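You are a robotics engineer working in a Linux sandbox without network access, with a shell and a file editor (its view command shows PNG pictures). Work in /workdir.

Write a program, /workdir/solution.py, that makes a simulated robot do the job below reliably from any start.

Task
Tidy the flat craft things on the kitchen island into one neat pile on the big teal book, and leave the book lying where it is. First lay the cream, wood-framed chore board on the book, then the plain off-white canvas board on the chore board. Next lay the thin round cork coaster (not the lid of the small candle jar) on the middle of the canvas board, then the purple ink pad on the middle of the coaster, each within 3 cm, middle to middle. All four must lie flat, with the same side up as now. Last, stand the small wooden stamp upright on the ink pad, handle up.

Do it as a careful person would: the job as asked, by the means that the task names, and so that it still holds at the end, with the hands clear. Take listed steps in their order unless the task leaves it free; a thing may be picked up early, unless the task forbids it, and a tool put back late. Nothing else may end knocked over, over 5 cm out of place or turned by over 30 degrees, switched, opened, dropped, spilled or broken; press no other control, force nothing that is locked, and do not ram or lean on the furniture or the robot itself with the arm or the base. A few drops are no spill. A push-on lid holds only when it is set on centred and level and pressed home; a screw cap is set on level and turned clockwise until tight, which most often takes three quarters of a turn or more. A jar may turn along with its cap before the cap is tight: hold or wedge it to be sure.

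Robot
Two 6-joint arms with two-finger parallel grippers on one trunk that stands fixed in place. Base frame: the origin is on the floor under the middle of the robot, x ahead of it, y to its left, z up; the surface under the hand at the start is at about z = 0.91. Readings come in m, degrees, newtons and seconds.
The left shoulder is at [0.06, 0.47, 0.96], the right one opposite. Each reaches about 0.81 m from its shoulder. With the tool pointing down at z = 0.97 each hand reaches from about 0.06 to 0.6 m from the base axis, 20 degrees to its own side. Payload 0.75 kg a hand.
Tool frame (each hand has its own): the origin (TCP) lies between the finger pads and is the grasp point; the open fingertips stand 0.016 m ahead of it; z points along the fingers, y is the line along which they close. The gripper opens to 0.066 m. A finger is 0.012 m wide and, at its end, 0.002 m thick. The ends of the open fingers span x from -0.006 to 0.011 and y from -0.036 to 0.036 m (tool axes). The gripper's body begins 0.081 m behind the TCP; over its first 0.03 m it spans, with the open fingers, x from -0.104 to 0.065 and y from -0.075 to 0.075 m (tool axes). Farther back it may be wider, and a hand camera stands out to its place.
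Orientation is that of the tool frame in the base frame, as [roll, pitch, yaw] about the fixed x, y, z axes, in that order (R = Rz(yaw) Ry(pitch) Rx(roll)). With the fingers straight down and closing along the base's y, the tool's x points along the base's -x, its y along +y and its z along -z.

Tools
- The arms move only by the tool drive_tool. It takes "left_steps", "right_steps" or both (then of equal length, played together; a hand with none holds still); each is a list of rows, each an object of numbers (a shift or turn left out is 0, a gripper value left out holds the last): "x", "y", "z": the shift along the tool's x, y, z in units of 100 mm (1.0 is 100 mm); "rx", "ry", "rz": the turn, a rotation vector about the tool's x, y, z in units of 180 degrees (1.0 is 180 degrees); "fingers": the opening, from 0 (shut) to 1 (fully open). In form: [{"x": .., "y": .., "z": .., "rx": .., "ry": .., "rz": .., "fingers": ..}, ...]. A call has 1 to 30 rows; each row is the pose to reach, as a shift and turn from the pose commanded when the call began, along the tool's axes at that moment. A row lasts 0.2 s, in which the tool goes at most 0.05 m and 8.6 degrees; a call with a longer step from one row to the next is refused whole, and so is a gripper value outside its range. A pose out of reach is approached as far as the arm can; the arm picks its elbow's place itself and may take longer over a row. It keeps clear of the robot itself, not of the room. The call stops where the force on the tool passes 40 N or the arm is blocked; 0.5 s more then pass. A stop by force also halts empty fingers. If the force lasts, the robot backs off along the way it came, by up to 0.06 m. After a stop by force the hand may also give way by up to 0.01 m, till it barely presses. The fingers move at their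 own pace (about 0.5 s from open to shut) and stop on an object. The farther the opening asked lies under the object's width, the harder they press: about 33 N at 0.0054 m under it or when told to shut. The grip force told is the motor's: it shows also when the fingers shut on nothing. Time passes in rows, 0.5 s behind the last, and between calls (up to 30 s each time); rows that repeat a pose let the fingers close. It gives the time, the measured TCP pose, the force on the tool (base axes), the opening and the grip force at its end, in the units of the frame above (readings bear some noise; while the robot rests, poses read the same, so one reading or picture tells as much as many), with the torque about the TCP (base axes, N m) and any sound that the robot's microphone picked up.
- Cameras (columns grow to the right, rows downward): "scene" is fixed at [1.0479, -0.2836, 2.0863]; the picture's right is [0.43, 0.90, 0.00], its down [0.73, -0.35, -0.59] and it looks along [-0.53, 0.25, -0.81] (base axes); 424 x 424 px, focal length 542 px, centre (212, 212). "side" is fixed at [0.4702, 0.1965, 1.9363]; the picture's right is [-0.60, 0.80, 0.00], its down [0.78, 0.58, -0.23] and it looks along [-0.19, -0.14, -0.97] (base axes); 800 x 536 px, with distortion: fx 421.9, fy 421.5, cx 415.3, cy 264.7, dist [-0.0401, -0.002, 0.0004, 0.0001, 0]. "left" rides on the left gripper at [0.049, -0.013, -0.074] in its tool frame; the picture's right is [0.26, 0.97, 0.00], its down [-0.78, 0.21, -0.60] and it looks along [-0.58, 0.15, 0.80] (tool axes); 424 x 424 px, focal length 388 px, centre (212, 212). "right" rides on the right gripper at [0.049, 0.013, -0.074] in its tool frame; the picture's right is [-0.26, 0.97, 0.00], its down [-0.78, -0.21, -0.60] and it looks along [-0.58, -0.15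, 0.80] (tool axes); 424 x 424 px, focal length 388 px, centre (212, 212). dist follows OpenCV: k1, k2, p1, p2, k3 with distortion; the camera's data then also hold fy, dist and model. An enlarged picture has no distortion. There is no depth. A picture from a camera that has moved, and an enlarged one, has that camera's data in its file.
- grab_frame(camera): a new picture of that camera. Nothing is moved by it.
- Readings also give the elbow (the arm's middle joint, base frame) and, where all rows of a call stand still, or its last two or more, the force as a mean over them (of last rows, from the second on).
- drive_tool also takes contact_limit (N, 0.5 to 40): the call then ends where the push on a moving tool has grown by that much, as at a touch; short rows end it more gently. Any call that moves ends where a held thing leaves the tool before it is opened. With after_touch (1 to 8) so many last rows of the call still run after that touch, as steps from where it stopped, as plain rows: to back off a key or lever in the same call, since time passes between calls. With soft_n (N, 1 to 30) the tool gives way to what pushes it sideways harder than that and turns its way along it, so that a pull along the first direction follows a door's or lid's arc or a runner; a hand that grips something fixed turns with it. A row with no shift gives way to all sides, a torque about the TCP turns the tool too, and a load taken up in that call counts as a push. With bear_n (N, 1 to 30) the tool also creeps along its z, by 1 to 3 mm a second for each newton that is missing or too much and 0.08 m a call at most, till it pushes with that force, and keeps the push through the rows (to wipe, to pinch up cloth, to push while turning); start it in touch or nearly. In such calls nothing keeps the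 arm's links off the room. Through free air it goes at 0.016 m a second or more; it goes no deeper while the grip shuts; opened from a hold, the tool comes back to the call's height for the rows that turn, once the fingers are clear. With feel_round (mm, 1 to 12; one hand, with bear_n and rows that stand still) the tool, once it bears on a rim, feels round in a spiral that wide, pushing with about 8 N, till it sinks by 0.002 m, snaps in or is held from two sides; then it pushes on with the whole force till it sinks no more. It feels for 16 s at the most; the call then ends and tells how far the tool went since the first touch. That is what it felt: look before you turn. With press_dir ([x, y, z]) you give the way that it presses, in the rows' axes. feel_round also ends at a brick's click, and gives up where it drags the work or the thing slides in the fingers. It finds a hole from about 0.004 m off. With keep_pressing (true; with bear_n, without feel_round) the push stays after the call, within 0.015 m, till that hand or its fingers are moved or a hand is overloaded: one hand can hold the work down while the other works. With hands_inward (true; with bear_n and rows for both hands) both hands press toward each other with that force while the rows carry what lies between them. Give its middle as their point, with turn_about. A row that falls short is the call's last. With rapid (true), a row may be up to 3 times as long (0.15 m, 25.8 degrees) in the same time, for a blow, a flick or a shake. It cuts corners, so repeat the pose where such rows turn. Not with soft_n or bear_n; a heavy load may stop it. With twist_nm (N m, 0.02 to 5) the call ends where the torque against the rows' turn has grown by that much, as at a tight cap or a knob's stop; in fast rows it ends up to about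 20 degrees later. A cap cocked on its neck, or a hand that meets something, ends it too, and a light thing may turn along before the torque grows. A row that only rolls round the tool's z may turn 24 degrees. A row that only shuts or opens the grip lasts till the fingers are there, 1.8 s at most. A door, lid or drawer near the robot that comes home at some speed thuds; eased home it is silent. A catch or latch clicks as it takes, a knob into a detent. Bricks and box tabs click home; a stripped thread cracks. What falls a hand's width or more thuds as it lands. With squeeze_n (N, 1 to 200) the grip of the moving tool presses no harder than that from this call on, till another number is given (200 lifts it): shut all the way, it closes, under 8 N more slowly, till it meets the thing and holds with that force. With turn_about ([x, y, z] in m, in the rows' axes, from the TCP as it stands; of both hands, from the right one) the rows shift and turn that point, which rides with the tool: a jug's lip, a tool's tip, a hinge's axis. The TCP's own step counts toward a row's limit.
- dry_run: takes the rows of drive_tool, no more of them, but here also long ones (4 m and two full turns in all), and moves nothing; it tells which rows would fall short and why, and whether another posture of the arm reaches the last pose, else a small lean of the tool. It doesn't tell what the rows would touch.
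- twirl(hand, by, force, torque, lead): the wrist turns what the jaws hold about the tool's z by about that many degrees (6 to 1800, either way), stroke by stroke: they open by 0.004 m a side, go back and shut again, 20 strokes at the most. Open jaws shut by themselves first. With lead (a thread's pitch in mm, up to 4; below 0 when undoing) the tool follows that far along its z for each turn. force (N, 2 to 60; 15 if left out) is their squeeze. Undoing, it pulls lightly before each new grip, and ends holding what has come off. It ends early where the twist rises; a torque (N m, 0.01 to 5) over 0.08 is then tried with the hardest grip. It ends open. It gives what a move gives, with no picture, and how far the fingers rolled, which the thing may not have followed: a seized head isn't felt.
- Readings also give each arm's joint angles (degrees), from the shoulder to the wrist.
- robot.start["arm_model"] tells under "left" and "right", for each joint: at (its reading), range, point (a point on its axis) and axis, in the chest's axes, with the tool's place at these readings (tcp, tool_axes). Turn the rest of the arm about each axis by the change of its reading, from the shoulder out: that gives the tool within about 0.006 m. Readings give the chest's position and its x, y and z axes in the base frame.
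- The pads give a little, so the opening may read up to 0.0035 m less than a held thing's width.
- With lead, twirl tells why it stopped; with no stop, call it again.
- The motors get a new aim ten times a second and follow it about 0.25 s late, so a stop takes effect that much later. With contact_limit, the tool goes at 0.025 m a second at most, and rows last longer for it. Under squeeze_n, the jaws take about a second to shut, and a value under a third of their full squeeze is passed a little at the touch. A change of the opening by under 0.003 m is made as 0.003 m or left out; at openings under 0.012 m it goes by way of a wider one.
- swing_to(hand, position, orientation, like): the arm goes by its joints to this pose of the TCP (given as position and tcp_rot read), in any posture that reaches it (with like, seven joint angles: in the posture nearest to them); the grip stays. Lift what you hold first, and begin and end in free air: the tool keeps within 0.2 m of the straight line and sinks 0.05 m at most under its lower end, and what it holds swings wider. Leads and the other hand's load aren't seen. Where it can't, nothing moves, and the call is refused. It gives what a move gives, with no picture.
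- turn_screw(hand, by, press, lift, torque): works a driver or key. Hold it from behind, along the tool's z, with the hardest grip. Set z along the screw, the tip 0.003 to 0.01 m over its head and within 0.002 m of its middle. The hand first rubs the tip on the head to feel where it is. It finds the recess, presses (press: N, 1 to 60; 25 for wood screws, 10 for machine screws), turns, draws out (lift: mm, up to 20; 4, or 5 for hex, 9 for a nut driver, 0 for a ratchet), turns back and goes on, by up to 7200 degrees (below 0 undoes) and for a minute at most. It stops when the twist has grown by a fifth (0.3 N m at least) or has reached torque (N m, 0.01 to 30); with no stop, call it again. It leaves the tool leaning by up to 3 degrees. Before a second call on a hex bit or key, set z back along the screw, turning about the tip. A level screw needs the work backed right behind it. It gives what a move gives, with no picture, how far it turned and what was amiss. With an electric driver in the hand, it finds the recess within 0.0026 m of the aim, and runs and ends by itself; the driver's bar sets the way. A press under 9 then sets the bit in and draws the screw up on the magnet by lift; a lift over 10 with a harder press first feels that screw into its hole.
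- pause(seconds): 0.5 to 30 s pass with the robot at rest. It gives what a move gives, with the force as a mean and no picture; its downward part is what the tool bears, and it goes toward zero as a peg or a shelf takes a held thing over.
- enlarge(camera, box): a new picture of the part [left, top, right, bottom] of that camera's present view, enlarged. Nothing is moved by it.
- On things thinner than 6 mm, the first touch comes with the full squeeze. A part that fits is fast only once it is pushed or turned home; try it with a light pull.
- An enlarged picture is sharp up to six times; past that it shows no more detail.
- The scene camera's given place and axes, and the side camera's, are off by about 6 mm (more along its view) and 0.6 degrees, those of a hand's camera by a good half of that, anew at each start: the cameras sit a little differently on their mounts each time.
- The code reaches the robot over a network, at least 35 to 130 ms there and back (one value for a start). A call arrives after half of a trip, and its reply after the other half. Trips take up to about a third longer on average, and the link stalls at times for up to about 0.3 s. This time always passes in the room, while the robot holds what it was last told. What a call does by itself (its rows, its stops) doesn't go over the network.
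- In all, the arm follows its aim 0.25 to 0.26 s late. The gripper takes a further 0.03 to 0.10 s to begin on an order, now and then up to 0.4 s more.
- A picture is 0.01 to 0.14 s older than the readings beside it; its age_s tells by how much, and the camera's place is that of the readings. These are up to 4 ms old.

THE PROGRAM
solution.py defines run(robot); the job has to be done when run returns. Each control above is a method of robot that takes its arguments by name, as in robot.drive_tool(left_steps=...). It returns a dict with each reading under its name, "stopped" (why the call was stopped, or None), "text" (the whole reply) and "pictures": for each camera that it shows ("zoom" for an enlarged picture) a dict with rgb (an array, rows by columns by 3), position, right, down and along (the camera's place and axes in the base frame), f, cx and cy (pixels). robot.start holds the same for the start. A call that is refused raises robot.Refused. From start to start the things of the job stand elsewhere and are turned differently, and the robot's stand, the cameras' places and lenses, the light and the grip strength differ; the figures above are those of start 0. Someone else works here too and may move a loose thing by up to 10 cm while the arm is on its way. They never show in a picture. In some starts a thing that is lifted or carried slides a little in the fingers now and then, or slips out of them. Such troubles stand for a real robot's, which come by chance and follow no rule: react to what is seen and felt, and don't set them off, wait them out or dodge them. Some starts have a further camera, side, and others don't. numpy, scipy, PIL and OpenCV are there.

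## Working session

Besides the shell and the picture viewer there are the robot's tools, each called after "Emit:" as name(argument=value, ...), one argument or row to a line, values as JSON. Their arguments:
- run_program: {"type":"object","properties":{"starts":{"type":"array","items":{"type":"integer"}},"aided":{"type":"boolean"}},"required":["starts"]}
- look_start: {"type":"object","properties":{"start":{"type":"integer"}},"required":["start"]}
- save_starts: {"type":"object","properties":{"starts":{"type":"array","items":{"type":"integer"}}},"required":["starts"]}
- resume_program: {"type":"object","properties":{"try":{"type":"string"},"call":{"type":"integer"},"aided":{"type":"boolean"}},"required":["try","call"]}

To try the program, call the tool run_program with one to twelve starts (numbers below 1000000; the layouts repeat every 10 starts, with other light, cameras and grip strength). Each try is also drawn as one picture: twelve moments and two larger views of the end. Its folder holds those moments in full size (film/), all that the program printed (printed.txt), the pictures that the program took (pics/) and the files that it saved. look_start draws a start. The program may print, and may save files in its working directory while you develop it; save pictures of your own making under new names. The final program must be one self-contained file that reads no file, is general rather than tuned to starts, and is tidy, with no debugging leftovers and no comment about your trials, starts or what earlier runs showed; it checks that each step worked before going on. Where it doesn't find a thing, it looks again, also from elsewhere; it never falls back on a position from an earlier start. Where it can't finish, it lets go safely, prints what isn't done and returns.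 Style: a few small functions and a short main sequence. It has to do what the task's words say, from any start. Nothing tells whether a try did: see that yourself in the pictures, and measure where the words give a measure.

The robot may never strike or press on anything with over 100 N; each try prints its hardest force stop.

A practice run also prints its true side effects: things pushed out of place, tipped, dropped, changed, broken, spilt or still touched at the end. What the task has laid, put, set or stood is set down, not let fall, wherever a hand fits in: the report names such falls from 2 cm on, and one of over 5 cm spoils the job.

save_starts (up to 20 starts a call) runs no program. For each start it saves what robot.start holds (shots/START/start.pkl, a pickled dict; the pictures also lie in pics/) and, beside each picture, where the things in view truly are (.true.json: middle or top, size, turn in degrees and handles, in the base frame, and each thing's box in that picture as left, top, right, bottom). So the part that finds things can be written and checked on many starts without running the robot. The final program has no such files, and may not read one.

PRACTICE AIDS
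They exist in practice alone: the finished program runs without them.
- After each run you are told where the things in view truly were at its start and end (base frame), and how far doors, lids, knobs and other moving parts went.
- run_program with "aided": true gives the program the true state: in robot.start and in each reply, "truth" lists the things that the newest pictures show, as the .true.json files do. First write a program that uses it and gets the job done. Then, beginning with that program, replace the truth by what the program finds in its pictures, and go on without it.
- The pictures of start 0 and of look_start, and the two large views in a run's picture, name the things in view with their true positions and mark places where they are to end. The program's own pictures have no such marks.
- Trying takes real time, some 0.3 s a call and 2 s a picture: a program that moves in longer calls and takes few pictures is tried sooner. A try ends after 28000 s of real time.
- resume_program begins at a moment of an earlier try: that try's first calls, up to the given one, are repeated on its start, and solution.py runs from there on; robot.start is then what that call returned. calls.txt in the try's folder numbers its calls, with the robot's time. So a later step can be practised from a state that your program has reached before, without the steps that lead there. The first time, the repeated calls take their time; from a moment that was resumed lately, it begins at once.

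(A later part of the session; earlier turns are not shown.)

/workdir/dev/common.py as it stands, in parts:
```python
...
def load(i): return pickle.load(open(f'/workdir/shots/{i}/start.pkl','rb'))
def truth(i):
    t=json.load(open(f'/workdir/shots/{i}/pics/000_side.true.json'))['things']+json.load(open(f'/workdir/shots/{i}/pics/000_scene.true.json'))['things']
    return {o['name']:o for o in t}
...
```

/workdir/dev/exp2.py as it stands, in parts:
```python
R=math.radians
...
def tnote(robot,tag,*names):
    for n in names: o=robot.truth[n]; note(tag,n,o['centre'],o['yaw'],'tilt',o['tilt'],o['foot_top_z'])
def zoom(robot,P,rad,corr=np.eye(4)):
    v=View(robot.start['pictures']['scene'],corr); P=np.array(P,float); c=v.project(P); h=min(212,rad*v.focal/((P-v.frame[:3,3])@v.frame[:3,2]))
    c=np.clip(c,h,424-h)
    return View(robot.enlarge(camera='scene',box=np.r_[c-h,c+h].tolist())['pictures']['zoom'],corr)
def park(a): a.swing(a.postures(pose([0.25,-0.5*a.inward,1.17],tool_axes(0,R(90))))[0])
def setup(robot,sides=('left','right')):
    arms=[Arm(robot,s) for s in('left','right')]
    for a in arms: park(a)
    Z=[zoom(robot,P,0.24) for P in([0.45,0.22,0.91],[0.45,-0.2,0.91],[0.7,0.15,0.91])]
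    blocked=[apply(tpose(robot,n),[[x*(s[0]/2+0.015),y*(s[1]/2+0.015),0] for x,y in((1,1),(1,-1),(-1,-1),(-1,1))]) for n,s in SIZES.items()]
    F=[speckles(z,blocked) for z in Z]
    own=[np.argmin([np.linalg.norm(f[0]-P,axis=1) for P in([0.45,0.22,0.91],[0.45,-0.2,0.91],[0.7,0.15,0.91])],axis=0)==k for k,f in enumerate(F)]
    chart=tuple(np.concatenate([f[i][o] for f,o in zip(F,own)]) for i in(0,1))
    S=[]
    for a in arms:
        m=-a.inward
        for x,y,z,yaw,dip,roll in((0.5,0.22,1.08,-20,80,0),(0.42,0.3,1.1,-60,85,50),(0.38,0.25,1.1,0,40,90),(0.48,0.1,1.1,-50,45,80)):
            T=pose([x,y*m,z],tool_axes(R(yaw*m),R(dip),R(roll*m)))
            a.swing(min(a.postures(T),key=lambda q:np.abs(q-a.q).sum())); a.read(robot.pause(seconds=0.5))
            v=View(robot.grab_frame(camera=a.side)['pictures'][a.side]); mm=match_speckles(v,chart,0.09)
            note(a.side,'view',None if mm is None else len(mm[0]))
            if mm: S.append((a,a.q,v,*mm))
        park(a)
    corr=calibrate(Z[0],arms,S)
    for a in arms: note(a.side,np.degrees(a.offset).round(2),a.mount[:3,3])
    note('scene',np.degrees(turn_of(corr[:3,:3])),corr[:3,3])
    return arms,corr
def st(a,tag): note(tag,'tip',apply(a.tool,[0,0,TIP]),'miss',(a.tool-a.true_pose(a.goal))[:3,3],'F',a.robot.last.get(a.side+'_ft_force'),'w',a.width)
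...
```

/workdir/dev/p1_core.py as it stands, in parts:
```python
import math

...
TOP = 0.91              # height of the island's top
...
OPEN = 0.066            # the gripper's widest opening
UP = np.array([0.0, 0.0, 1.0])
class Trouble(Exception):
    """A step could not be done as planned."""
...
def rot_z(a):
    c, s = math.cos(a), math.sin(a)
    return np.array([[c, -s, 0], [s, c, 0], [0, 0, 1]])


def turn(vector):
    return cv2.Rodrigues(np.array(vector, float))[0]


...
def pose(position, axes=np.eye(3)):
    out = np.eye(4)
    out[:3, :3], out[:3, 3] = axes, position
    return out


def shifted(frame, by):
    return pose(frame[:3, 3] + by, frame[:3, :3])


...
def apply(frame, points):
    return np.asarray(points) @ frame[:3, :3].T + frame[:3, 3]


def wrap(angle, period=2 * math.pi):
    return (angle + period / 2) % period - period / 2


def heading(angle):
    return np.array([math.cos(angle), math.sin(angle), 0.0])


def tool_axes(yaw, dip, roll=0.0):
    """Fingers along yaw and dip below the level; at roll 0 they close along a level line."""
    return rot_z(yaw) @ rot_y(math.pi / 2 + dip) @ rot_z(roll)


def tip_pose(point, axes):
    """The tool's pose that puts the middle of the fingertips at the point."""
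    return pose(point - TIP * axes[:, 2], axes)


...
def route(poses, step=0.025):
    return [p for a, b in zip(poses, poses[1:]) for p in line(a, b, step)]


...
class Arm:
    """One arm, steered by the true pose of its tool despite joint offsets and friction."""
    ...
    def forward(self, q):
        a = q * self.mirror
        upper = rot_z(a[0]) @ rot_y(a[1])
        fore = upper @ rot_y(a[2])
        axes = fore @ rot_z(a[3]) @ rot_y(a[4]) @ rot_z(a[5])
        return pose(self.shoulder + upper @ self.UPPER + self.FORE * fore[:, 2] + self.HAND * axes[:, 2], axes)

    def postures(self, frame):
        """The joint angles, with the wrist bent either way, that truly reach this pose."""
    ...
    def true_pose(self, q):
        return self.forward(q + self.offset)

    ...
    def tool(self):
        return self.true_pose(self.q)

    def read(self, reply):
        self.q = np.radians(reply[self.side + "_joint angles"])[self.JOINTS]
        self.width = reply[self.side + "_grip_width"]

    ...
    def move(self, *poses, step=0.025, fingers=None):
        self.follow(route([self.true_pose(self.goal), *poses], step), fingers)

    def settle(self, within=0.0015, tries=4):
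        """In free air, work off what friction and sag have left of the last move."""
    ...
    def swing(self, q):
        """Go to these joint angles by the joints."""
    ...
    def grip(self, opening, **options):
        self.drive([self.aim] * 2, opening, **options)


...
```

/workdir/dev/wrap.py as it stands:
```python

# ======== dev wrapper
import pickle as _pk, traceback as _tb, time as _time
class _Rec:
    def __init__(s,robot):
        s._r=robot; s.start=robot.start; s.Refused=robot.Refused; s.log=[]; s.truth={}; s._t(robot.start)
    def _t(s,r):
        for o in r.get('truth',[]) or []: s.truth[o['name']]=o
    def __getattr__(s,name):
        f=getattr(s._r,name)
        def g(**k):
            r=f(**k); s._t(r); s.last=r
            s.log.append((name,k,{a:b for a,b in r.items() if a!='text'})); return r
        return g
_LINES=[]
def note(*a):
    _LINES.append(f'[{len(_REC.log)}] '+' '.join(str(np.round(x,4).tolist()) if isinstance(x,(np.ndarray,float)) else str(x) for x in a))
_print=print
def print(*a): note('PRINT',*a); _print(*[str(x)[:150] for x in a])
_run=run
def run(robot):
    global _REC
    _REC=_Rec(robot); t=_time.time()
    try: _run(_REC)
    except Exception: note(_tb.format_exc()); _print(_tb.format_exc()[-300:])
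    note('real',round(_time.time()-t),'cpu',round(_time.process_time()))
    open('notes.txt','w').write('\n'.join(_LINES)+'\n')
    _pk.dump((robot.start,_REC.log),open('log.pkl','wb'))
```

```bash
cd /workdir
cat > dev/p3_things.py <<'E'

# ---------------------------------------------------------------- things

SIZES = {                       # length, width and height
    "book": (0.27, 0.17, 0.028),
    "chore board": (0.2, 0.14, 0.006),
    "canvas board": (0.21, 0.148, 0.004),
    "coaster": (0.096, 0.096, 0.006),
    "ink pad": (0.08, 0.056, 0.012),
    "stamp": (0.044, 0.024, 0.058),
    "candle": (0.067, 0.067, 0.068),
}
ROUND = ("coaster", "candle")


class Thing:
    """A box or a disc; its frame sits in its middle, with x along its length."""

    def __init__(self, name, frame, size=None):
        self.name, self.frame = name, frame
        self.half = np.array(SIZES[name] if size is None else size) / 2
        self.round = name in ROUND

    def at(self, frame):
        return Thing(self.name, frame, 2 * self.half)

    @property
    def centre(self):
        return self.frame[:3, 3]

    @property
    def yaw(self):
        return math.atan2(self.frame[1, 0], self.frame[0, 0])

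    @property
    def top(self):
        return self.centre[2] + self.half[2]

    def rim(self, per_side=8):
        """Points round the top face and their outward normals, in the thing's own frame."""
        if self.round:
            normals = np.array([heading(a) for a in np.linspace(0, 2 * math.pi, 4 * per_side, endpoint=False)])
            return (normals + UP) * self.half, normals
        normals = np.repeat([heading(k * math.pi / 2) for k in range(4)], per_side, axis=0)
        along = np.cross(UP, normals) * np.tile(np.linspace(-1, 1, per_side), 4)[:, None]
        return (normals + along + UP) * self.half, normals

    def outline(self, margin=0.0):
        points, _ = self.rim()
        return apply(self.frame, points * (self.half + [margin, margin, 0]) / self.half)

    def radius(self, yaw):
        """How far it is from the middle to the rim in this direction."""
        if self.round:
            return self.half[0]
        return 1 / np.max(np.abs(heading(yaw - self.yaw)) / self.half)

    def distance(self, points):
        """The least distance of the points from the thing; below 0 if one is inside."""
        local = np.abs((points - self.centre) @ self.frame[:3, :3])
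        if self.round:
            local[:, :2] = np.hypot(local[:, :1], local[:, 1:2])
        return (local - self.half).max(1).min()

E
cat > dev/p5_flat.py <<'E'

# ---------------------------------------------------------------- planning

def hand_hull(opening):
    """Points on the hand and wrist, without the fingers' ends, in the tool frame."""
    blocks = [((-0.022, 0.038), opening / 2 + 0.02, (-0.06,)),            # roots of the fingers
              ((-0.03, 0.025), 0.075, (-0.081, -0.12)),                   # rail
              ((-0.115, -0.06, 0.065), 0.025, (-0.081, -0.135)),          # cameras
              ((-0.04, 0.04), 0.04, (-0.17, -0.24))]                      # wrist
    return np.array([(x, y, z) for xs, half, zs in blocks for x in xs for y in (-half, 0, half) for z in zs])


def is_clear(arm, poses, obstacles, opening=0.03, margin=0.006):
    """Whether the hand keeps off the obstacles and the arm's own foot at all these poses."""
    points = np.concatenate([apply(frame, hand_hull(opening)) for frame in poses])
    if np.linalg.norm(points[:, :2] - arm.shoulder[:2], axis=1).min() < 0.13:
        return False
    return all(thing.distance(points) > margin for thing in obstacles)


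def first_posture(arm, poses):
    """Joint angles at the first pose from which the arm follows all the others smoothly."""
    for q in sorted(arm.postures(poses[0]), key=lambda q: abs(q[3])):
        track = arm.track(poses, q)
        if track is not None and min(abs(p[4]) for p in track) > 0.2:
            return q
    return None


class Pinch:
    """Taking a flat thing by its overhang, tool along yaw, and laying it down at the goal."""

    DIP, RELEASE_DIP, OPENING = math.radians(12), math.radians(35), 0.036

    def __init__(self, arm, thing, yaw, depth, goal, twist, dip):
        self.arm, self.thing, self.goal, self.depth = arm, thing, goal, depth
        roll = -arm.inward * math.pi / 2
        tip = thing.centre - (thing.radius(yaw) - depth) * heading(yaw)
        self.grasp = tip_pose(tip, tool_axes(yaw, self.DIP, roll))
        self.held = np.linalg.inv(tip_pose(tip, tool_axes(yaw, 0, roll))) @ thing.frame
        self.back = shifted(self.grasp, -(depth + 0.015) * heading(yaw))
        self.ready = shifted(self.back, 0.11 * UP)
        self.yaw, self.twist, self.dip, self.roll = yaw, twist, dip, roll

    def tool_for(self, centre, twist, clearance):
        """The tool's pose that holds the thing over a point, with its lowest edge so high above it."""
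        frame = pose(np.zeros(3), tool_axes(self.yaw + twist, self.dip, self.roll))
        thing = self.thing.at(frame @ self.held)
        rim = thing.outline()
        far = rim[np.argmin(rim[:, 2])]
        # The far edge lands first, and the thing then turns flat about it.
        flat = pose(np.zeros(3), tool_axes(self.yaw + twist, 0, self.roll)) @ self.held
        landing = centre + flat[:3, :3] @ (thing.frame[:3, :3].T @ (far - thing.centre))
        return shifted(frame, landing - far + clearance * UP)

    def carry(self):
        """The poses from the grasp to just above the goal."""
        start = np.r_[self.thing.centre[:2], self.goal[2]]
        return [self.tool_for(start + (self.goal - start) * k / 6, self.twist * k / 6, 0.016) for k in range(7)]

    def release(self):
        """The poses that land the far edge, lower the near one on the open finger and draw that out."""
        yaw = self.yaw + self.twist
        landed = self.tool_for(self.goal, self.twist, 0)
        axes = tool_axes(yaw, max(self.dip, self.RELEASE_DIP), self.roll)
        under = self.goal - (self.thing.radius(self.yaw) - self.depth * math.cos(self.RELEASE_DIP)) * heading(yaw)
        under[2] = self.goal[2] - self.thing.half[2] + 0.002
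        upward = axes[:, 1] * np.sign(axes[2, 1])
        lowered = tip_pose(under + (self.OPENING / 2 + 0.002) * upward, axes)
        drawn = shifted(lowered, -(self.depth + 0.008) * heading(yaw))
        return [landed, lowered, drawn, shifted(drawn, 0.07 * UP - 0.02 * heading(yaw))]

    def posture(self, obstacles):
        """The joint angles to begin with, or None if the arm or the thing would hit something."""
        rim = apply(self.held, self.thing.rim()[0])
        if rim[:, 2].min() < -0.055:
            return None
        carry = self.carry()
        poses = route([self.ready, self.back, self.grasp, *carry, *self.release()])
        q = first_posture(self.arm, poses)
        if q is None or not is_clear(self.arm, poses, obstacles):
            return None
        swept = np.concatenate([apply(frame, rim) for frame in route(carry)])
        return q if all(thing.distance(swept) > 0.008 for thing in obstacles) else None


def pinch_options(arm, thing, edge, lane, goal, goal_yaw):
    """Ways to pinch the thing at the island's edge as (cost, where it has to lie, the rest of a Pinch)."""
    deep, shallow, inside = (0.022, 0.017, 0.014) if thing.round else (0.034, 0.024, 0.022)
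    for yaw in np.radians(np.arange(-50, 51, 10)):
        radius, gap = thing.radius(yaw), 0.005 + 0.008 * abs(math.sin(yaw))
        depth = radius - (thing.centre[0] - edge + gap) / math.cos(yaw)
        spots = []
        if depth >= shallow and thing.centre[0] - edge > inside and abs(thing.centre[1] - lane) < 0.06:
            spots.append((10 * max(0, deep - depth), thing.centre, min(depth, deep)))
        x = edge - gap + (radius - deep) * math.cos(yaw)
        if x - edge > inside + 0.005:
            spots.append((0.4, np.array([x, lane, thing.centre[2]]), deep))
        if thing.round:
            twists = [(0, t) for t in np.radians(np.arange(-90, 91, 15))]
        else:
            square = wrap(goal_yaw - thing.yaw, math.pi)
            twists = [(5 * abs(off), t + off) for t in (square, square - math.copysign(math.pi, square))
                      for off in np.radians([0, -10, 10, -25, 25, -45, 45, -70, 70])]
        for (extra, spot, depth), (askew, twist), dip in itertools.product(spots, twists, np.radians([8, 14, 20, 26])):
            cost = extra + askew + 0.3 * abs(yaw) + 0.15 * abs(twist) + 2 * radius + 15 * radius * math.sin(dip)
            yield cost, spot, (yaw, depth, goal, twist, dip)


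def plan_pinch(arm, thing, edge, lane, goal, goal_yaw, obstacles):
    """The cheapest Pinch that works, and the joint angles to begin it with."""
    for _, spot, rest in sorted(pinch_options(arm, thing, edge, lane, goal, goal_yaw), key=lambda option: option[0]):
        pinch = Pinch(arm, thing.at(pose(spot, thing.frame[:3, :3])), *rest)
        q = pinch.posture(obstacles)
        if q is not None:
            return pinch, q
    raise Trouble(f"found no way to take the {thing.name}")

E
sed -i 's/^import math$/import itertools\nimport math/' dev/p1_core.py
cat > dev/exp3.py <<'E'
NAMES={'book':'first atlas book','chore board':'chore board','canvas board':'canvas board','coaster':'cork coaster','ink pad':'ink pad','stamp':'chore stamp'}
def tthing(truth,n):
    o=truth[NAMES[n]]; yaw=math.radians(o['yaw']+(90 if n=='chore board' else 0))
    return Thing(n,pose(o['centre'],rot_z(math.radians(1) if n=='book' else yaw)))
def furniture(edge):
    return [Thing('island',pose([edge+0.5,0,TOP-0.3]),(1,2,0.6)),Thing('plate',pose([0,0,0.735]),(0.37,1.2,0.2))]
def lane_of(thing,book):
    side=1 if thing.centre[1]>book.centre[1] else -1
    return book.centre[1]+side*(np.abs(book.outline()[:,1]-book.centre[1]).max()+np.abs(thing.outline()[:,1]-thing.centre[1]).max()+0.018)
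E
cat > dev/t_plan.py <<'E'
import sys,time; sys.path.insert(0,'/workdir'); sys.path.insert(0,'/workdir/dev')
import common, solution as S, numpy as np
class Rb: pass
for i in range(10):
    r=Rb(); r.start=common.load(i); tr=common.truth(i)
    A={s:S.Arm(r,s) for s in('left','right')}; T={n:S.tthing(tr,n) for n in S.NAMES}; book=T['book']; edge=book.centre[0]-0.155; sup=book
    for n in('chore board','canvas board','coaster'):
        t=T[n]; a=A['left' if t.centre[1]>book.centre[1] else 'right']; goal=np.r_[book.centre[:2],sup.top+t.half[2]]; t0=time.time()
        try:
            p,q=S.plan_pinch(a,t,edge,S.lane_of(t,book),goal,book.yaw,S.furniture(edge)+[o for o in T.values() if o is not t])
            print(i,n.ljust(12),'phi',round(np.degrees(S.wrap(t.yaw,np.pi))),'drag',(p.thing.centre-t.centre)[:2].round(3),'in',round(p.thing.centre[0]-edge,3),'yaw,twist,dip',np.degrees([p.yaw,p.twist,p.dip]).round(),'depth',round(p.depth,3),'askew',round(np.degrees(S.wrap(t.yaw+p.twist-book.yaw,np.pi))),np.degrees(q).round(),round(time.time()-t0,1))
        except S.Trouble as e: print(i,e,time.time()-t0)
        sup=T[n]=t.at(S.pose(goal))
E
cat dev/p1_core.py dev/p2_calib.py dev/p3_things.py dev/p5_flat.py dev/exp3.py > solution.py; python3 dev/t_plan.py
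```

```text
0 chore board  phi -2 drag [-0.023  0.008] in 0.061 yaw,twist,dip [0. 3. 8.] depth 0.034 askew 0 [107.  -8. 145. -69.  93.  49.] 0.0
0 canvas board phi -18 drag [-0.059  0.003] in 0.071 yaw,twist,dip [ 0. 19.  8.] depth 0.034 askew 0 [101.  12. 119. -74.  90.  42.] 0.0
0 coaster      phi -85 drag [-0.043  0.244] in 0.021 yaw,twist,dip [ 0.  0. 26.] depth 0.022 askew -86 [ 98.  20. 106. -76.  89.  37.] 0.2
1 chore board  phi 45 drag [-0.084 -0.006] in 0.041 yaw,twist,dip [ 40. -44.   8.] depth 0.034 askew 0 [ 91.  23. 100. -54. 115.  46.] 0.0
1 canvas board phi 1 drag [-0.058  0.02 ] in 0.066 yaw,twist,dip [0. 0. 8.] depth 0.034 askew 0 [102.   9. 124. -73.  90.  44.] 0.0
1 coaster      phi -31 drag [-0.169  0.233] in 0.021 yaw,twist,dip [ 0.  0. 26.] depth 0.022 askew -32 [ 99.  12. 118. -75.  89.  41.] 0.2
2 chore board  phi -87 drag [-0.075  0.004] in 0.029 yaw,twist,dip [ 20. -92.  20.] depth 0.034 askew 0 [ 100.    3.  132.  120. -102. -129.] 0.1
2 canvas board phi -4 drag [-0.016 -0.002] in 0.066 yaw,twist,dip [0. 5. 8.] depth 0.034 askew 0 [100.  15. 114. -74.  90.  40.] 0.0
2 coaster      phi 79 drag [-0.103  0.228] in 0.021 yaw,twist,dip [ 0.  0. 26.] depth 0.022 askew 78 [ 98.  20. 106. -76.  89.  37.] 0.2
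3 chore board  phi -16 drag [-0.038 -0.033] in 0.059 yaw,twist,dip [-10.  17.   8.] depth 0.034 askew 0 [ 94. -15. 152. -86.  77.  46.] 0.0
3 canvas board phi -2 drag [-0.07  -0.001] in 0.066 yaw,twist,dip [0. 3. 8.] depth 0.034 askew 0 [ 93.   7. 126. -79.  84.  43.] 0.0
3 coaster      phi 45 drag [-0.051  0.22 ] in 0.021 yaw,twist,dip [ 0.  0. 26.] depth 0.022 askew 44 [ 91.  12. 119. -80.  83.  40.] 0.2
4 chore board  phi 65 drag [-0.03  -0.007] in 0.048 yaw,twist,dip [ 40. -64.  14.] depth 0.034 askew 0 [ 91.  17. 111. -53. 113.  50.] 0.1
4 canvas board phi 22 drag [-0.053  0.006] in 0.059 yaw,twist,dip [ 20. -21.   8.] depth 0.034 askew 0 [103.  -7. 144. -87.  77.  46.] 0.0
4 coaster      phi -77 drag [-0.09   0.239] in 0.021 yaw,twist,dip [ 0.  0. 26.] depth 0.022 askew -78 [ 98.  20. 106. -76.  89.  37.] 0.2
5 chore board  phi 73 drag [-0.036 -0.014] in 0.055 yaw,twist,dip [ 40. -72.  14.] depth 0.034 askew 0 [ 91.  18. 109. -53. 113.  49.] 0.2
5 canvas board phi -6 drag [-0.075  0.019] in 0.067 yaw,twist,dip [0. 7. 8.] depth 0.034 askew 0 [100.  15. 115. -74.  90.  40.] 0.0
5 coaster      phi -3 drag [-0.032  0.223] in 0.021 yaw,twist,dip [ 0.  0. 26.] depth 0.022 askew -4 [ 98.  20. 106. -76.  89.  37.] 0.2
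6 chore board  phi -19 drag [-0.054 -0.033] in 0.065 yaw,twist,dip [20. 20. 14.] depth 0.034 askew 0 [102.  -2. 138. -58. 102.  53.] 0.0
6 canvas board phi 1 drag [-0.047  0.018] in 0.065 yaw,twist,dip [10.  0.  8.] depth 0.034 askew 0 [100.  15. 115. -81.  82.  39.] 0.0
6 coaster      phi -84 drag [-0.171  0.248] in 0.021 yaw,twist,dip [ 0. 15. 26.] depth 0.022 askew -70 [ 97.  27.  93. -76.  90.  31.] 0.2
7 chore board  phi 38 drag [-0.068 -0.016] in 0.04 yaw,twist,dip [ 40. -37.   8.] depth 0.034 askew 0 [ 84.  17. 111. -58. 108.  47.] 0.0
7 canvas board phi -12 drag [-0.041  0.004] in 0.068 yaw,twist,dip [ 0. 13.  8.] depth 0.034 askew 0 [ 92.  12. 118. -79.  84.  40.] 0.0
7 coaster      phi -82 drag [-0.092  0.228] in 0.021 yaw,twist,dip [ 0. 15. 26.] depth 0.022 askew -68 [ 90.  19. 107. -80.  83.  36.] 0.3
8 chore board  phi 61 drag [-0.097  0.005] in 0.061 yaw,twist,dip [ 20. -60.  14.] depth 0.034 askew 0 [101.   2. 133. -59. 102.  52.] 0.1
8 canvas board phi 0 drag [-0.046  0.008] in 0.066 yaw,twist,dip [0. 1. 8.] depth 0.034 askew 0 [100.  16. 112. -74.  90.  39.] 0.0
8 coaster      phi 84 drag [-0.138  0.236] in 0.021 yaw,twist,dip [ 0.  0. 26.] depth 0.022 askew 83 [ 98.  20. 106. -76.  89.  37.] 0.2
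9 chore board  phi -16 drag [-0.079 -0.033] in 0.065 yaw,twist,dip [ 0. 17. 14.] depth 0.034 askew 0 [105.  -3. 140. -71.  92.  48.] 0.0
9 canvas board phi -90 drag [-0.095  0.01 ] in 0.035 yaw,twist,dip [ 0. 91. 14.] depth 0.034 askew 0 [ 103.    4.  130.  107.  -90. -134.] 0.0
9 coaster      phi 84 drag [-0.167  0.233] in 0.021 yaw,twist,dip [ 0.  0. 26.] depth 0.022 askew 83 [ 99.  12. 118. -75.  89.  41.] 0.2
```

```bash
cd /workdir; cat > dev/exp3b.py <<'E'
def drag2(robot,a,name,target,corr):
    t=tthing(robot.truth,name); p=t.centre+[0.012,0,t.half[2]]
    ax=tool_axes(math.atan2(*(p-a.shoulder)[1::-1]),R(90))
    a.swing(a.postures(tip_pose(p+0.12*UP,ax))[0]); a.move(tip_pose(p+0.015*UP,ax),fingers=0)
    zoom(robot,p,0.15,corr); t2=tthing(robot.truth,name)
    if np.linalg.norm(t2.centre-t.centre)>0.01: note('moved!'); a.move(tip_pose(p+0.12*UP,ax)); return
    d=target-t.centre; d[2]=0
    a.move(tip_pose(p-0.006*UP,ax),step=0.007); st(a,'pressed')
    want=a.tool[:3,3]+d
    for k in range(4):
        miss=(want-a.tool[:3,3])*[1,1,0]
        if np.linalg.norm(miss)<0.0015: break
        a.move(shifted(a.true_pose(a.goal),miss),step=0.012); st(a,'dragged')
    here=a.tool
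    a.move(shifted(here,0.01*UP),shifted(here,0.12*UP))
    zoom(robot,p,0.15,corr); note('drag miss',tthing(robot.truth,name).centre-target)
def run(robot):
    import os
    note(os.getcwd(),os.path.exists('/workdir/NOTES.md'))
    (L,Rr),corr=setup(robot)
    book=tthing(robot.truth,'book'); edge=book.centre[0]-0.155; sup=book
    for name in('chore board','canvas board','coaster'):
        for k in range(4):
            T={n:tthing(robot.truth,n) for n in NAMES}; t=T[name]; a=L if t.centre[1]>book.centre[1] else Rr
            goal=np.r_[book.centre[:2],sup.top+t.half[2]]
            p,q=plan_pinch(a,t,edge,lane_of(t,book),goal,book.yaw,furniture(edge)+[o for o in T.values() if o is not t])
            if np.linalg.norm(p.thing.centre-t.centre)<1e-6: break
            drag2(robot,a,name,p.thing.centre,corr)
        note('plan',np.degrees([p.yaw,p.twist,p.dip]),p.depth)
        def look(tag):
            zoom(robot,a.tool[:3,3]+0.02*a.tool[:3,2],0.16,corr); st(a,tag); tnote(robot,'    ',NAMES[name]); note('      expected',(a.tool@p.held)[:3,3])
        a.swing(q); a.move(p.back,fingers=p.OPENING/OPEN); a.settle(0.003); a.move(p.grasp,step=0.012); a.settle(); look('at grasp')
        a.grip(0); look('gripped')
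        c=p.carry(); a.move(c[0],step=0.012); look('lifted')
        a.move(*c[1:],step=0.02); a.settle(); look('hover')
        landed,lowered,drawn,away=p.release()
        a.move(landed,step=0.006); look('landed')
        a.grip(0.3); 
        a.move(lowered,step=0.012,fingers=p.OPENING/OPEN); look('lowered')
        a.move(drawn,step=0.008); look('drawn')
        a.move(away); zoom(robot,goal,0.16,corr)
        sup=tthing(robot.truth,name); note('RESULT',name,sup.centre-goal,np.degrees(wrap(sup.yaw-book.yaw,math.pi)))
        a.move(shifted(away,0.06*UP)); park(a)
E
cat dev/p1_core.py dev/p2_calib.py dev/p3_things.py dev/p5_flat.py dev/exp3.py dev/exp2.py dev/exp3b.py dev/wrap.py | sed 's/^SIZES={/SIZES0={/; s/for n,s in SIZES.items()/for n,s in SIZES0.items()/' > solution.py
```

```text
(no output)
```

Emit:
run_program(
  starts=[1,2,9,6],
  aided=true,
)

```text
start 1: the program ran to its end; ended at 189 s after 158 calls; force stops 0; side effects: none; picture: runs/005_start1/film.png
truly, at the start (base frame, m): chore board middle [0.385, 0.262, 0.913], turned 135.0 degrees; first atlas book middle [0.415, 0.03, 0.924], turned -179.0 degrees; canvas board middle [0.384, -0.171, 0.912], turned -179.0 degrees; cork coaster middle [0.45, -0.356, 0.913], turned -31.0 degrees; ink pad middle [0.638, 0.266, 0.916], turned 18.0 degrees; chore stamp middle [0.578, 0.188, 0.939], turned 69.0 degrees; cork candle lid middle [0.58, -0.315, 0.968], turned 90.0 degrees; cedar candle middle [0.58, -0.315, 0.935], turned 115.0 degrees
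truly, at the end (base frame, m): chore board middle [0.416, 0.04, 0.941], turned 87.0 degrees; first atlas book middle [0.415, 0.03, 0.924], turned -48.0 degrees; canvas board middle [0.372, 0.029, 0.946], turned -179.0 degrees; cork coaster middle [0.425, -0.317, 0.913], turned -28.0 degrees; ink pad middle [0.638, 0.266, 0.916], turned 18.0 degrees; chore stamp middle [0.578, 0.188, 0.939], turned 69.0 degrees; cork candle lid middle [0.58, -0.315, 0.968], turned 90.0 degrees

start 2: the program ran to its end; ended at 195 s after 161 calls; force stops 0; side effects: none; picture: runs/005_start2/film.png
truly, at the start (base frame, m): chore board middle [0.364, 0.285, 0.913], turned 3.0 degrees; first atlas book middle [0.415, 0.08, 0.924], turned -179.0 degrees; canvas board middle [0.342, -0.104, 0.912], turned -4.0 degrees; cork coaster middle [0.384, -0.301, 0.913], turned 79.0 degrees; ink pad middle [0.613, 0.3, 0.916], turned 93.0 degrees; chore stamp middle [0.609, 0.207, 0.939], turned 14.0 degrees; cork candle lid middle [0.58, -0.265, 0.968], turned 90.0 degrees; cedar candle middle [0.58, -0.265, 0.935], turned 115.0 degrees
truly, at the end (base frame, m): chore board middle [0.414, 0.078, 0.941], turned -87.0 degrees; first atlas book middle [0.415, 0.08, 0.924], turned 23.0 degrees; canvas board middle [0.364, 0.075, 0.946], turned 0.0 degrees; cork coaster middle [0.332, -0.163, 0.913], turned 85.0 degrees; ink pad middle [0.613, 0.3, 0.916], turned 93.0 degrees; chore stamp middle [0.609, 0.207, 0.939], turned 14.0 degrees

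start 9: the program ran to its end; ended at 184 s after 154 calls; force stops 0; side effects: none; picture: runs/005_start9/film.png
truly, at the start (base frame, m): chore board middle [0.404, 0.263, 0.913], turned -106.0 degrees; first atlas book middle [0.415, 0.03, 0.924], turned -179.0 degrees; canvas board middle [0.39, -0.19, 0.912], turned 90.0 degrees; cork coaster middle [0.448, -0.356, 0.913], turned 84.0 degrees; ink pad middle [0.662, 0.242, 0.916], turned -154.0 degrees; chore stamp middle [0.624, 0.113, 0.939], turned 41.0 degrees; cork candle lid middle [0.58, -0.315, 0.968], turned 90.0 degrees; cedar candle middle [0.58, -0.315, 0.935], turned 115.0 degrees
truly, at the end (base frame, m): chore board middle [0.421, 0.031, 0.941], turned -88.0 degrees; first atlas book middle [0.415, 0.03, 0.924], turned 100.0 degrees; canvas board middle [0.424, -0.018, 0.946], turned 180.0 degrees; cork coaster middle [0.42, -0.251, 0.913], turned 88.0 degrees; ink pad middle [0.662, 0.242, 0.916], turned -154.0 degrees; chore stamp middle [0.624, 0.113, 0.939], turned 41.0 degrees; cork candle lid middle [0.58, -0.315, 0.968], turned 90.0 degrees; cedar candle middle [0.58, -0.315, 0.935], turned 115.0 degrees

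start 6: the program ran to its end; ended at 71 s after 60 calls; force stops 0; side effects: none; picture: runs/005_start6/film.png
truly, at the start (base frame, m): chore board middle [0.379, 0.367, 0.913], turned 71.0 degrees; first atlas book middle [0.415, 0.13, 0.924], turned -179.0 degrees; canvas board middle [0.372, -0.069, 0.912], turned -179.0 degrees; cork coaster middle [0.452, -0.271, 0.915], turned -84.0 degrees; ink pad middle [0.615, 0.365, 0.916], turned 18.0 degrees; chore stamp middle [0.598, 0.171, 0.939], turned 19.0 degrees; cork candle lid middle [0.58, -0.215, 0.968], turned 90.0 degrees; cedar candle middle [0.58, -0.215, 0.935], turned 115.0 degrees
truly, at the end (base frame, m): chore board middle [0.415, 0.131, 0.941], turned 89.0 degrees; first atlas book middle [0.415, 0.13, 0.924], turned -85.0 degrees; canvas board middle [0.372, -0.069, 0.912], turned -179.0 degrees; cork coaster middle [0.452, -0.271, 0.915], turned -84.0 degrees; ink pad middle [0.615, 0.365, 0.916], turned 18.0 degrees; chore stamp middle [0.598, 0.171, 0.939], turned 19.0 degrees; cork candle lid middle [0.58, -0.215, 0.968], turned 90.0 degrees; cedar candle middle [0.58, -0.215, 0.935], turned 115.0 degrees; hobnail glass middle [0.45, -0.54, 0.804], turned 90.0 degrees
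llow(route([self.true_pose(self.goal), *poses], step), fingers)
    ~~~~~~~~~~~^^^^^^^^^^^^^^^^^^^^^^^^^^^^^^^^^^^^^^^^^^^^^^^^^^^^^^^^^^^
  File "solution.py", line 179, in follow
    raise Trouble(f"the {self.side} arm can't follow its path")
<run_path>.Trouble: the left arm can't follow its path
```

```bash
cd /workdir; head -1 runs/005_start1/notes.txt; grep -v "view\|expected" runs/005_start1/notes.txt | tail -n +5| sed 's/ miss \[[^]]*\] F/ F/' | cut -c1-120 | head -64; grep "RESULT\|real\|drag miss" runs/005_start[269]/notes.txt | cut -c1-120
```

```text
[0] /workdir/runs/005_start1 True
[35] pressed tip [0.3978, 0.262, 0.9159] F [5.4, -1.9, 21.5] w 0.0
[36] dragged tip [0.3196, 0.2566, 0.9163] F [13.4, -8.3, 9.1] w 0.0
[37] dragged tip [0.3132, 0.2551, 0.9166] F [11.9, -6.0, 8.2] w 0.0
[39] drag miss [0.0143, 0.0014, 0.0]
[39] plan [20.0, -43.0, 14.0] 0.034
[44] at grasp tip [0.2441, 0.2321, 0.9126] F None w 0.0361
[44]      chore board [0.315, 0.257, 0.913] 134.0 tilt 0 [0.91, 0.916]
[46] gripped tip [0.2443, 0.2317, 0.9164] F None w 0.0084
[46]      chore board [0.316, 0.257, 0.917] 134.0 tilt 2 [0.91, 0.924]
[48] lifted tip [0.2489, 0.2307, 1.0055] F None w 0.0053
[48]      chore board [0.319, 0.256, 0.988] 134.0 tilt 14 [0.956, 1.021]
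[54] hover tip [0.3496, 0.0566, 1.0036] F None w 0.0053
[54]      chore board [0.416, 0.032, 0.986] 90.0 tilt 15 [0.953, 1.02]
[56] landed tip [0.3494, 0.0561, 0.9883] F None w 0.0053
[56]      chore board [0.416, 0.031, 0.971] 90.0 tilt 14 [0.938, 1.004]
[59] lowered tip [0.3492, 0.0565, 0.9564] F None w 0.0363
[59]      chore board [0.415, 0.032, 0.954] 91.0 tilt 7 [0.938, 0.97]
[61] drawn tip [0.3129, 0.0737, 0.9564] F None w 0.0363
[61]      chore board [0.417, 0.04, 0.941] 87.0 tilt 0 [0.938, 0.944]
[63] RESULT chore board [0.002, 0.01, -0.0] -4.0
[69] pressed tip [0.3951, -0.1692, 0.9135] F [5.3, 3.6, 20.0] w 0.0
[70] dragged tip [0.344, -0.1521, 0.9137] F [13.8, 10.8, 8.7] w 0.0
[71] dragged tip [0.3377, -0.1497, 0.9139] F [13.5, 9.4, 9.8] w 0.0
[73] drag miss [-0.0, 0.0002, 0.0]
[73] plan [0.0, 0.0, 8.0] 0.034
[78] at grasp tip [0.2553, -0.1504, 0.9122] F None w 0.0361
[78]      canvas board [0.326, -0.151, 0.912] -179.0 tilt 0 [0.91, 0.914]
[80] gripped tip [0.2564, -0.1502, 0.9186] F None w 0.0048
[80]      canvas board [0.327, -0.151, 0.916] -179.0 tilt 2 [0.91, 0.923]
[82] lifted tip [0.2565, -0.15, 0.9874] F None w 0.0031
[82]      canvas board [0.326, -0.15, 0.978] -179.0 tilt 8 [0.961, 0.994]
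[88] hover tip [0.3444, 0.0303, 0.986] F None w 0.0031
[88]      canvas board [0.414, 0.031, 0.975] -179.0 tilt 8 [0.959, 0.992]
[90] landed tip [0.3443, 0.0298, 0.9842] F None w 0.0031
[90]      canvas board [0.414, 0.031, 0.973] -179.0 tilt 8 [0.955, 0.991]
[93] lowered tip [0.3498, 0.0299, 0.9618] F None w 0.0361
[93]      canvas board [0.416, 0.032, 0.956] -179.0 tilt 6 [0.943, 0.969]
[95] drawn tip [0.3066, 0.0283, 0.9601] F None w 0.0361
[95]      canvas board [0.395, 0.03, 0.949] -179.0 tilt 1 [0.944, 0.953]
[97] RESULT canvas board [-0.039, 0.0, 0.036] -1.0
[103] pressed tip [0.4623, -0.355, 0.9216] F [2.5, 1.1, 6.7] w 0.0
[104] dragged tip [0.2929, -0.1239, 0.9218] F [-7.8, -12.8, -3.5] w 0.0
[105] dragged tip [0.2931, -0.1209, 0.9219] F [-7.4, -14.0, -2.9] w 0.0
[107] drag miss [0.164, -0.2247, 0.0]
[111] pressed tip [0.4576, -0.3492, 0.9203] F [1.2, 1.5, 6.7] w 0.0
[112] dragged tip [0.2938, -0.1238, 0.9213] F [-7.6, -13.2, -3.8] w 0.0
[114] drag miss [0.156, -0.2128, 0.0]
[118] pressed tip [0.45, -0.3379, 0.9208] F [2.6, 1.2, 6.9] w 0.0
[119] dragged tip [0.293, -0.123, 0.9218] F [-8.0, -13.7, -3.3] w 0.0
[120] dragged tip [0.2948, -0.1243, 0.9211] F [3.2, 5.7, 2.8] w 0.0
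[122] drag miss [0.148, -0.1998, 0.0]
[126] pressed tip [0.4416, -0.3246, 0.9204] F [2.0, 2.0, 6.3] w 0.0
[127] dragged tip [0.2926, -0.1217, 0.9216] F [-7.6, -12.8, -3.4] w 0.0
[128] dragged tip [0.2944, -0.1256, 0.9196] F [5.6, 9.9, 3.0] w 0.0
[130] drag miss [0.144, -0.1939, 0.0]
[130] plan [0.0, 0.0, 14.0] 0.022
[137] at grasp tip [0.2556, -0.1237, 0.9139] F None w 0.0361
[137]      cork coaster [0.425, -0.317, 0.913] -28.0 tilt 0 [0.91, 0.916]
[139] gripped tip [0.2562, -0.1246, 0.9136] F None w 0.0
[139]      cork coaster [0.425, -0.317, 0.913] -28.0 tilt 0 [0.91, 0.916]
[141] lifted tip [0.2576, -0.1249, 1.0219] F None w 0.0
[141]      cork coaster [0.425, -0.317, 0.913] -28.0 tilt 0 [0.91, 0.916]
[147] hover tip [0.3898, 0.0286, 1.021] F None w 0.0
[147]      cork coaster [0.425, -0.317, 0.913] -28.0 tilt 0 [0.91, 0.916]
runs/005_start2/notes.txt:[39] drag miss [0.0119, -0.0009, 0.0]
runs/005_start2/notes.txt:[47] drag miss [0.0089, -0.0009, 0.0]
runs/005_start2/notes.txt:[67] RESULT chore board [-0.001, -0.002, -0.0] 2.0
runs/005_start2/notes.txt:[77] drag miss [0.0007, -0.0015, 0.0]
runs/005_start2/notes.txt:[101] RESULT canvas board [-0.048, -0.004, 0.038] -2.0
runs/005_start2/notes.txt:[111] drag miss [0.09, -0.1957, 0.0]
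runs/005_start2/notes.txt:[119] drag miss [0.077, -0.1627, 0.0]
runs/005_start2/notes.txt:[127] drag miss [0.066, -0.1317, 0.0]
runs/005_start2/notes.txt:[135] drag miss [0.051, -0.0897, 0.0]
runs/005_start2/notes.txt:[159] RESULT coaster [-0.083, -0.243, -0.076] 84.0
runs/005_start2/notes.txt:[161] real 463 cpu 6
runs/005_start6/notes.txt:[39] drag miss [0.0092, 0.0049, 0.0]
runs/005_start6/notes.txt:[60] RESULT chore board [0.0, 0.001, -0.0] -2.0
runs/005_start6/notes.txt:[60] real 173 cpu 5
runs/005_start9/notes.txt:[39] drag miss [0.005, -0.0002, 0.0]
runs/005_start9/notes.txt:[60] RESULT chore board [0.006, 0.001, -0.0] 1.0
runs/005_start9/notes.txt:[70] drag miss [-0.001, -0.0017, 0.0]
runs/005_start9/notes.txt:[93] RESULT canvas board [0.01, -0.044, 0.038] -1.0
runs/005_start9/notes.txt:[107] drag miss [0.18, -0.1707, 0.0]
runs/005_start9/notes.txt:[116] drag miss [0.161, -0.1509, 0.0]
runs/005_start9/notes.txt:[126] drag miss [0.139, -0.1278, 0.0]
runs/005_start9/notes.txt:[152] RESULT coaster [0.005, -0.281, -0.076] 87.0
runs/005_start9/notes.txt:[154] real 447 cpu 6
```

```bash
cd /workdir; cat > dev/jl.py <<'E'
import sys,pickle; sys.path.insert(0,'/workdir')
import numpy as np, solution as S
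from scipy.spatial.transform import Rotation as Rot
np.set_printoptions(linewidth=200,suppress=True,precision=1)
class Rb: pass
def series(run,side):
    start,log=pickle.load(open(run+'/log.pkl','rb')); r=Rb(); r.start=start; a=S.Arm(r,side); cmd=a.forward(a.q); qc=a.q.copy(); out=[]
    near=lambda T,q:min(a.postures(T),key=lambda p:np.abs(p-q).sum())
    for i,(name,k,rep) in enumerate(log):
        if name=='swing_to' and k['hand']==side:
            cmd=S.pose(k['position'],Rot.from_euler('xyz',k['orientation'],degrees=True).as_matrix()); path=[cmd]
        elif name=='drive_tool' and side+'_steps' in k:
            path=[cmd@S.pose(np.array([w['x'],w['y'],w['z']])/10,S.turn(np.array([w['rx'],w['ry'],w['rz']])*np.pi)) for w in k[side+'_steps']]; cmd=path[-1]
        else: continue
        q0=a.q; a.read(rep)
        try: qs=[near(T,a.q) for T in path]
        except ValueError: continue
        out.append(dict(i=i+1,name=name,q0=q0,q=a.q,qc0=qc,qs=qs,t=rep['time_s'],F=rep[side+'_ft_force'],w=a.width)); qc=qs[-1]
    return out
if __name__=='__main__':
    for e in series(sys.argv[1],sys.argv[2]):
        if int(sys.argv[3])<=e['i']<=int(sys.argv[4]): print(e['i'],e['name'][:5],e['t'],len(e['qs']),'dcmd',np.degrees(e['qs'][-1]-e['qc0']),'dq',np.degrees(e['q']-e['q0']),'lag',np.degrees(e['q']-e['qs'][-1]),e['F'])
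E
python3 dev/jl.py runs/005_start1 right 64 106
```

```text
66 swing 75.4 1 dcmd [ 51.   47.  -28.8   1.5 -20.   11.4] dq [ 50.8  46.1 -27.7   1.1 -19.4  11.6] lag [-0.2  0.3  0.8 -0.   0.4 -0.3] [-12.8, -12.8, -5.8]
67 drive 76.9 5 dcmd [  0.    1.9  18.5   0.  -19.2   0. ] dq [  0.2   2.1  17.5   0.  -19.3   0.3] lag [ 0.   0.5 -0.2 -0.   0.3 -0. ] [3.2, 1.2, 5.4]
69 drive 78.3 4 dcmd [ 0.   1.2  2.4  0.  -3.5  0. ] dq [ 0.   0.5  1.8  0.  -2.7  0. ] lag [ 0.  -0.2 -0.8 -0.   1.1 -0. ] [5.3, 3.6, 20.0]
70 drive 80.1 6 dcmd [ 7.2 -6.4  7.4  0.  -2.6  7.2] dq [ 6.6 -4.9  7.5 -0.6 -3.4  7.1] lag [-0.6  1.3 -0.7 -0.6  0.3 -0.2] [13.8, 10.8, 8.7]
71 drive 80.9 1 dcmd [ 0.9 -0.4  0.6  0.  -0.2  0.9] dq [ 0.9 -0.5  0.7 -0.1 -0.3  0.9] lag [-0.7  1.1 -0.6 -0.7  0.2 -0.2] [13.5, 9.4, 9.8]
72 drive 82.7 6 dcmd [ -0.9  -4.3 -19.5  -1.1  22.3  -0.7] dq [ -0.1  -3.4 -17.7  -0.5  21.7  -0.4] lag [ 0.2  2.   1.3 -0.2 -0.4  0.1] [-1.5, -0.1, -8.0]
74 swing 84.9 1 dcmd [ 52.7  -3.2  48.5 -73.   -1.1  36.3] dq [ 52.3  -3.3  47.  -72.3  -0.6  36.1] lag [-0.2  1.9 -0.2  0.5  0.1 -0. ] [-3.9, 13.2, -4.0]
75 drive 86.3 4 dcmd [ 0.  15.5  2.5 -0.6 -4.6 15.8] dq [ 0.2 13.6  2.4 -0.6 -4.5 15.7] lag [ 0.  -0.  -0.3  0.5  0.3 -0.1] [-0.2, 2.9, 5.0]
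76 drive 87.8 5 dcmd [-9.1 -2.2  1.4 -7.4 -4.5 -0.9] dq [-8.8 -0.3  1.3 -7.1 -4.6 -1. ] lag [ 0.4  1.9 -0.3  0.8  0.1 -0.2] [-1.4, 11.6, -7.5]
77 drive 88.8 2 dcmd [ 0.  -0.2  0.1 -0.3  0.8  0.7] dq [-0.1 -0.2  0.3 -0.7  0.2  0.7] lag [ 0.3  1.9 -0.2  0.3 -0.4 -0.2] [-0.6, 11.1, -8.6]
79 drive 90.0 2 dcmd [0. 0. 0. 0. 0. 0.] dq [-0.1 -0.7  0.1 -0.5  0.6 -0.2] lag [ 0.2  1.2 -0.1 -0.2  0.2 -0.4] [-2.1, 9.5, -3.0]
81 drive 92.1 7 dcmd [  0.7 -10.1  -2.5  -0.5   5.  -11.5] dq [  0.3  -9.4  -1.7   0.1   4.4 -11.2] lag [-0.2  1.9  0.7  0.5 -0.5 -0. ] [1.3, -1.6, -10.6]
83 drive 95.1 12 dcmd [-11.7  29.5 -49.3  -3.7  -7.8 -22.4] dq [-11.3  28.  -49.1  -3.9  -7.  -22.3] lag [0.2 0.3 0.9 0.2 0.3 0. ] [-4.0, -17.6, 1.8]
84 drive 96.1 2 dcmd [ 0.  -1.8  1.2 -0.4  0.   0.5] dq [ 0.   0.2 -0.3  0.   0.   0.1] lag [ 0.2  2.3 -0.6  0.7  0.3 -0.4] [0.9, 14.7, -1.9]
85 drive 97.0 2 dcmd [ 0.  -0.4  0.4 -0.3  0.   0.2] dq [-0.1  0.   1.  -0.3 -0.2  0.1] lag [ 0.1  2.7 -0.   0.7  0.1 -0.4] [0.7, 20.3, -4.7]
86 drive 98.0 2 dcmd [ 0.5 -0.4 -0.6  0.   0.8 -0. ] dq [ 0.2 -0.3  0.   0.   0.2  0.1] lag [-0.2  2.8  0.5  0.7 -0.5 -0.3] [1.1, 1.2, -8.9]
87 drive 99.0 2 dcmd [ 0.   0.  -0.6  0.   0.  -0. ] dq [ 0.1  0.  -0.4 -0.3  0.2  0.1] lag [-0.1  2.8  0.7  0.4 -0.3 -0.2] [1.5, -1.8, -7.6]
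89 drive 100.2 3 dcmd [-0.   2.3  1.3 -0.1 -0.6  1.9] dq [0.  0.1 0.1 0.1 0.  1.7] lag [-0.   0.6 -0.5  0.6  0.3 -0.5] [0.4, 3.1, 4.8]
91 drive 101.4 2 dcmd [0. 0. 0. 0. 0. 0.] dq [ 0.   0.   0.3  0.  -0.2  0. ] lag [-0.   0.6 -0.2  0.6  0.1 -0.5] [-0.1, 5.5, 3.4]
92 drive 104.2 10 dcmd [ -5.   -6.3  -8.6  29.6  -8.3 -22.3] dq [ -4.7  -3.8  -8.2  29.   -7.9 -21.9] lag [ 0.2  3.1  0.2  0.1  0.5 -0. ] [-1.0, 4.1, -6.8]
94 drive 106.1 6 dcmd [ 5.1 -1.6  3.7  0.2  3.6  4. ] dq [ 4.7 -2.   3.8  0.2  2.6  4. ] lag [-0.2  2.6  0.4  0.1 -0.5 -0.1] [2.6, 9.7, -6.5]
96 drive 107.4 3 dcmd [ 2.3 -3.6 -8.4  2.2  8.  -8.7] dq [ 2.1 -3.4 -8.   2.2  8.1 -8.5] lag [-0.3  2.8  0.7  0.1 -0.3  0.1] [1.3, 0.0, -7.9]
98 drive 108.7 3 dcmd [ -0.    0.8 -11.4   0.8   6.6  -9.4] dq [  0.   -0.3 -11.8   0.8   6.7  -9.3] lag [-0.3  1.8  0.3  0.1 -0.2  0.2] [0.6, -12.6, -9.0]
99 swing 111.3 1 dcmd [-93.6 -58.7  41.4  54.6  24.3  -1.2] dq [-92.7 -59.4  41.1  54.   24.2  -1.3] lag [ 0.6  1.  -0.  -0.5 -0.3  0.1] [8.2, 0.0, 7.9]
100 swing 112.8 1 dcmd [ 25.2  39.6 -18.8   0.  -21.3   9.4] dq [ 24.4  38.7 -18.    0.5 -20.5   9.3] lag [-0.2  0.2  0.7 -0.   0.5 -0.1] [-15.1, -4.9, -6.6]
101 drive 114.4 5 dcmd [  0.    2.7  17.3   0.  -19.2   0. ] dq [  0.2   3.   16.3  -0.1 -19.1  -0.1] lag [-0.   0.4 -0.3 -0.1  0.5 -0.2] [2.5, 1.0, 6.7]
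103 drive 115.8 4 dcmd [ 0.   1.3  2.3  0.  -3.6  0. ] dq [ 0.   1.3  2.3  0.  -3.7 -0.2] lag [-0.   0.4 -0.3 -0.1  0.5 -0.4] [2.5, 1.1, 6.7]
104 drive 121.2 24 dcmd [40.3 -0.  -0.9 -0.   0.4 40.3] dq [40.1 -0.3  0.4  0.  -0.2 40.3] lag [-0.2  0.1  0.9 -0.1 -0.2 -0.3] [-7.8, -12.8, -3.5]
105 drive 122.0 1 dcmd [ 0.1  0.3 -0.4  0.   0.1  0.1] dq [ 0.2  0.4 -0.6  0.   0.1  0.1] lag [-0.1  0.2  0.8 -0.1 -0.2 -0.3] [-7.4, -14.0, -2.9]
106 drive 123.7 6 dcmd [  0.1  -5.7 -18.5  -0.1  22.   -0.6] dq [  0.1  -4.  -17.7   0.   21.4  -0.3] lag [-0.1  1.9  1.6 -0.  -0.9  0. ] [0.0, 0.2, -8.9]
```

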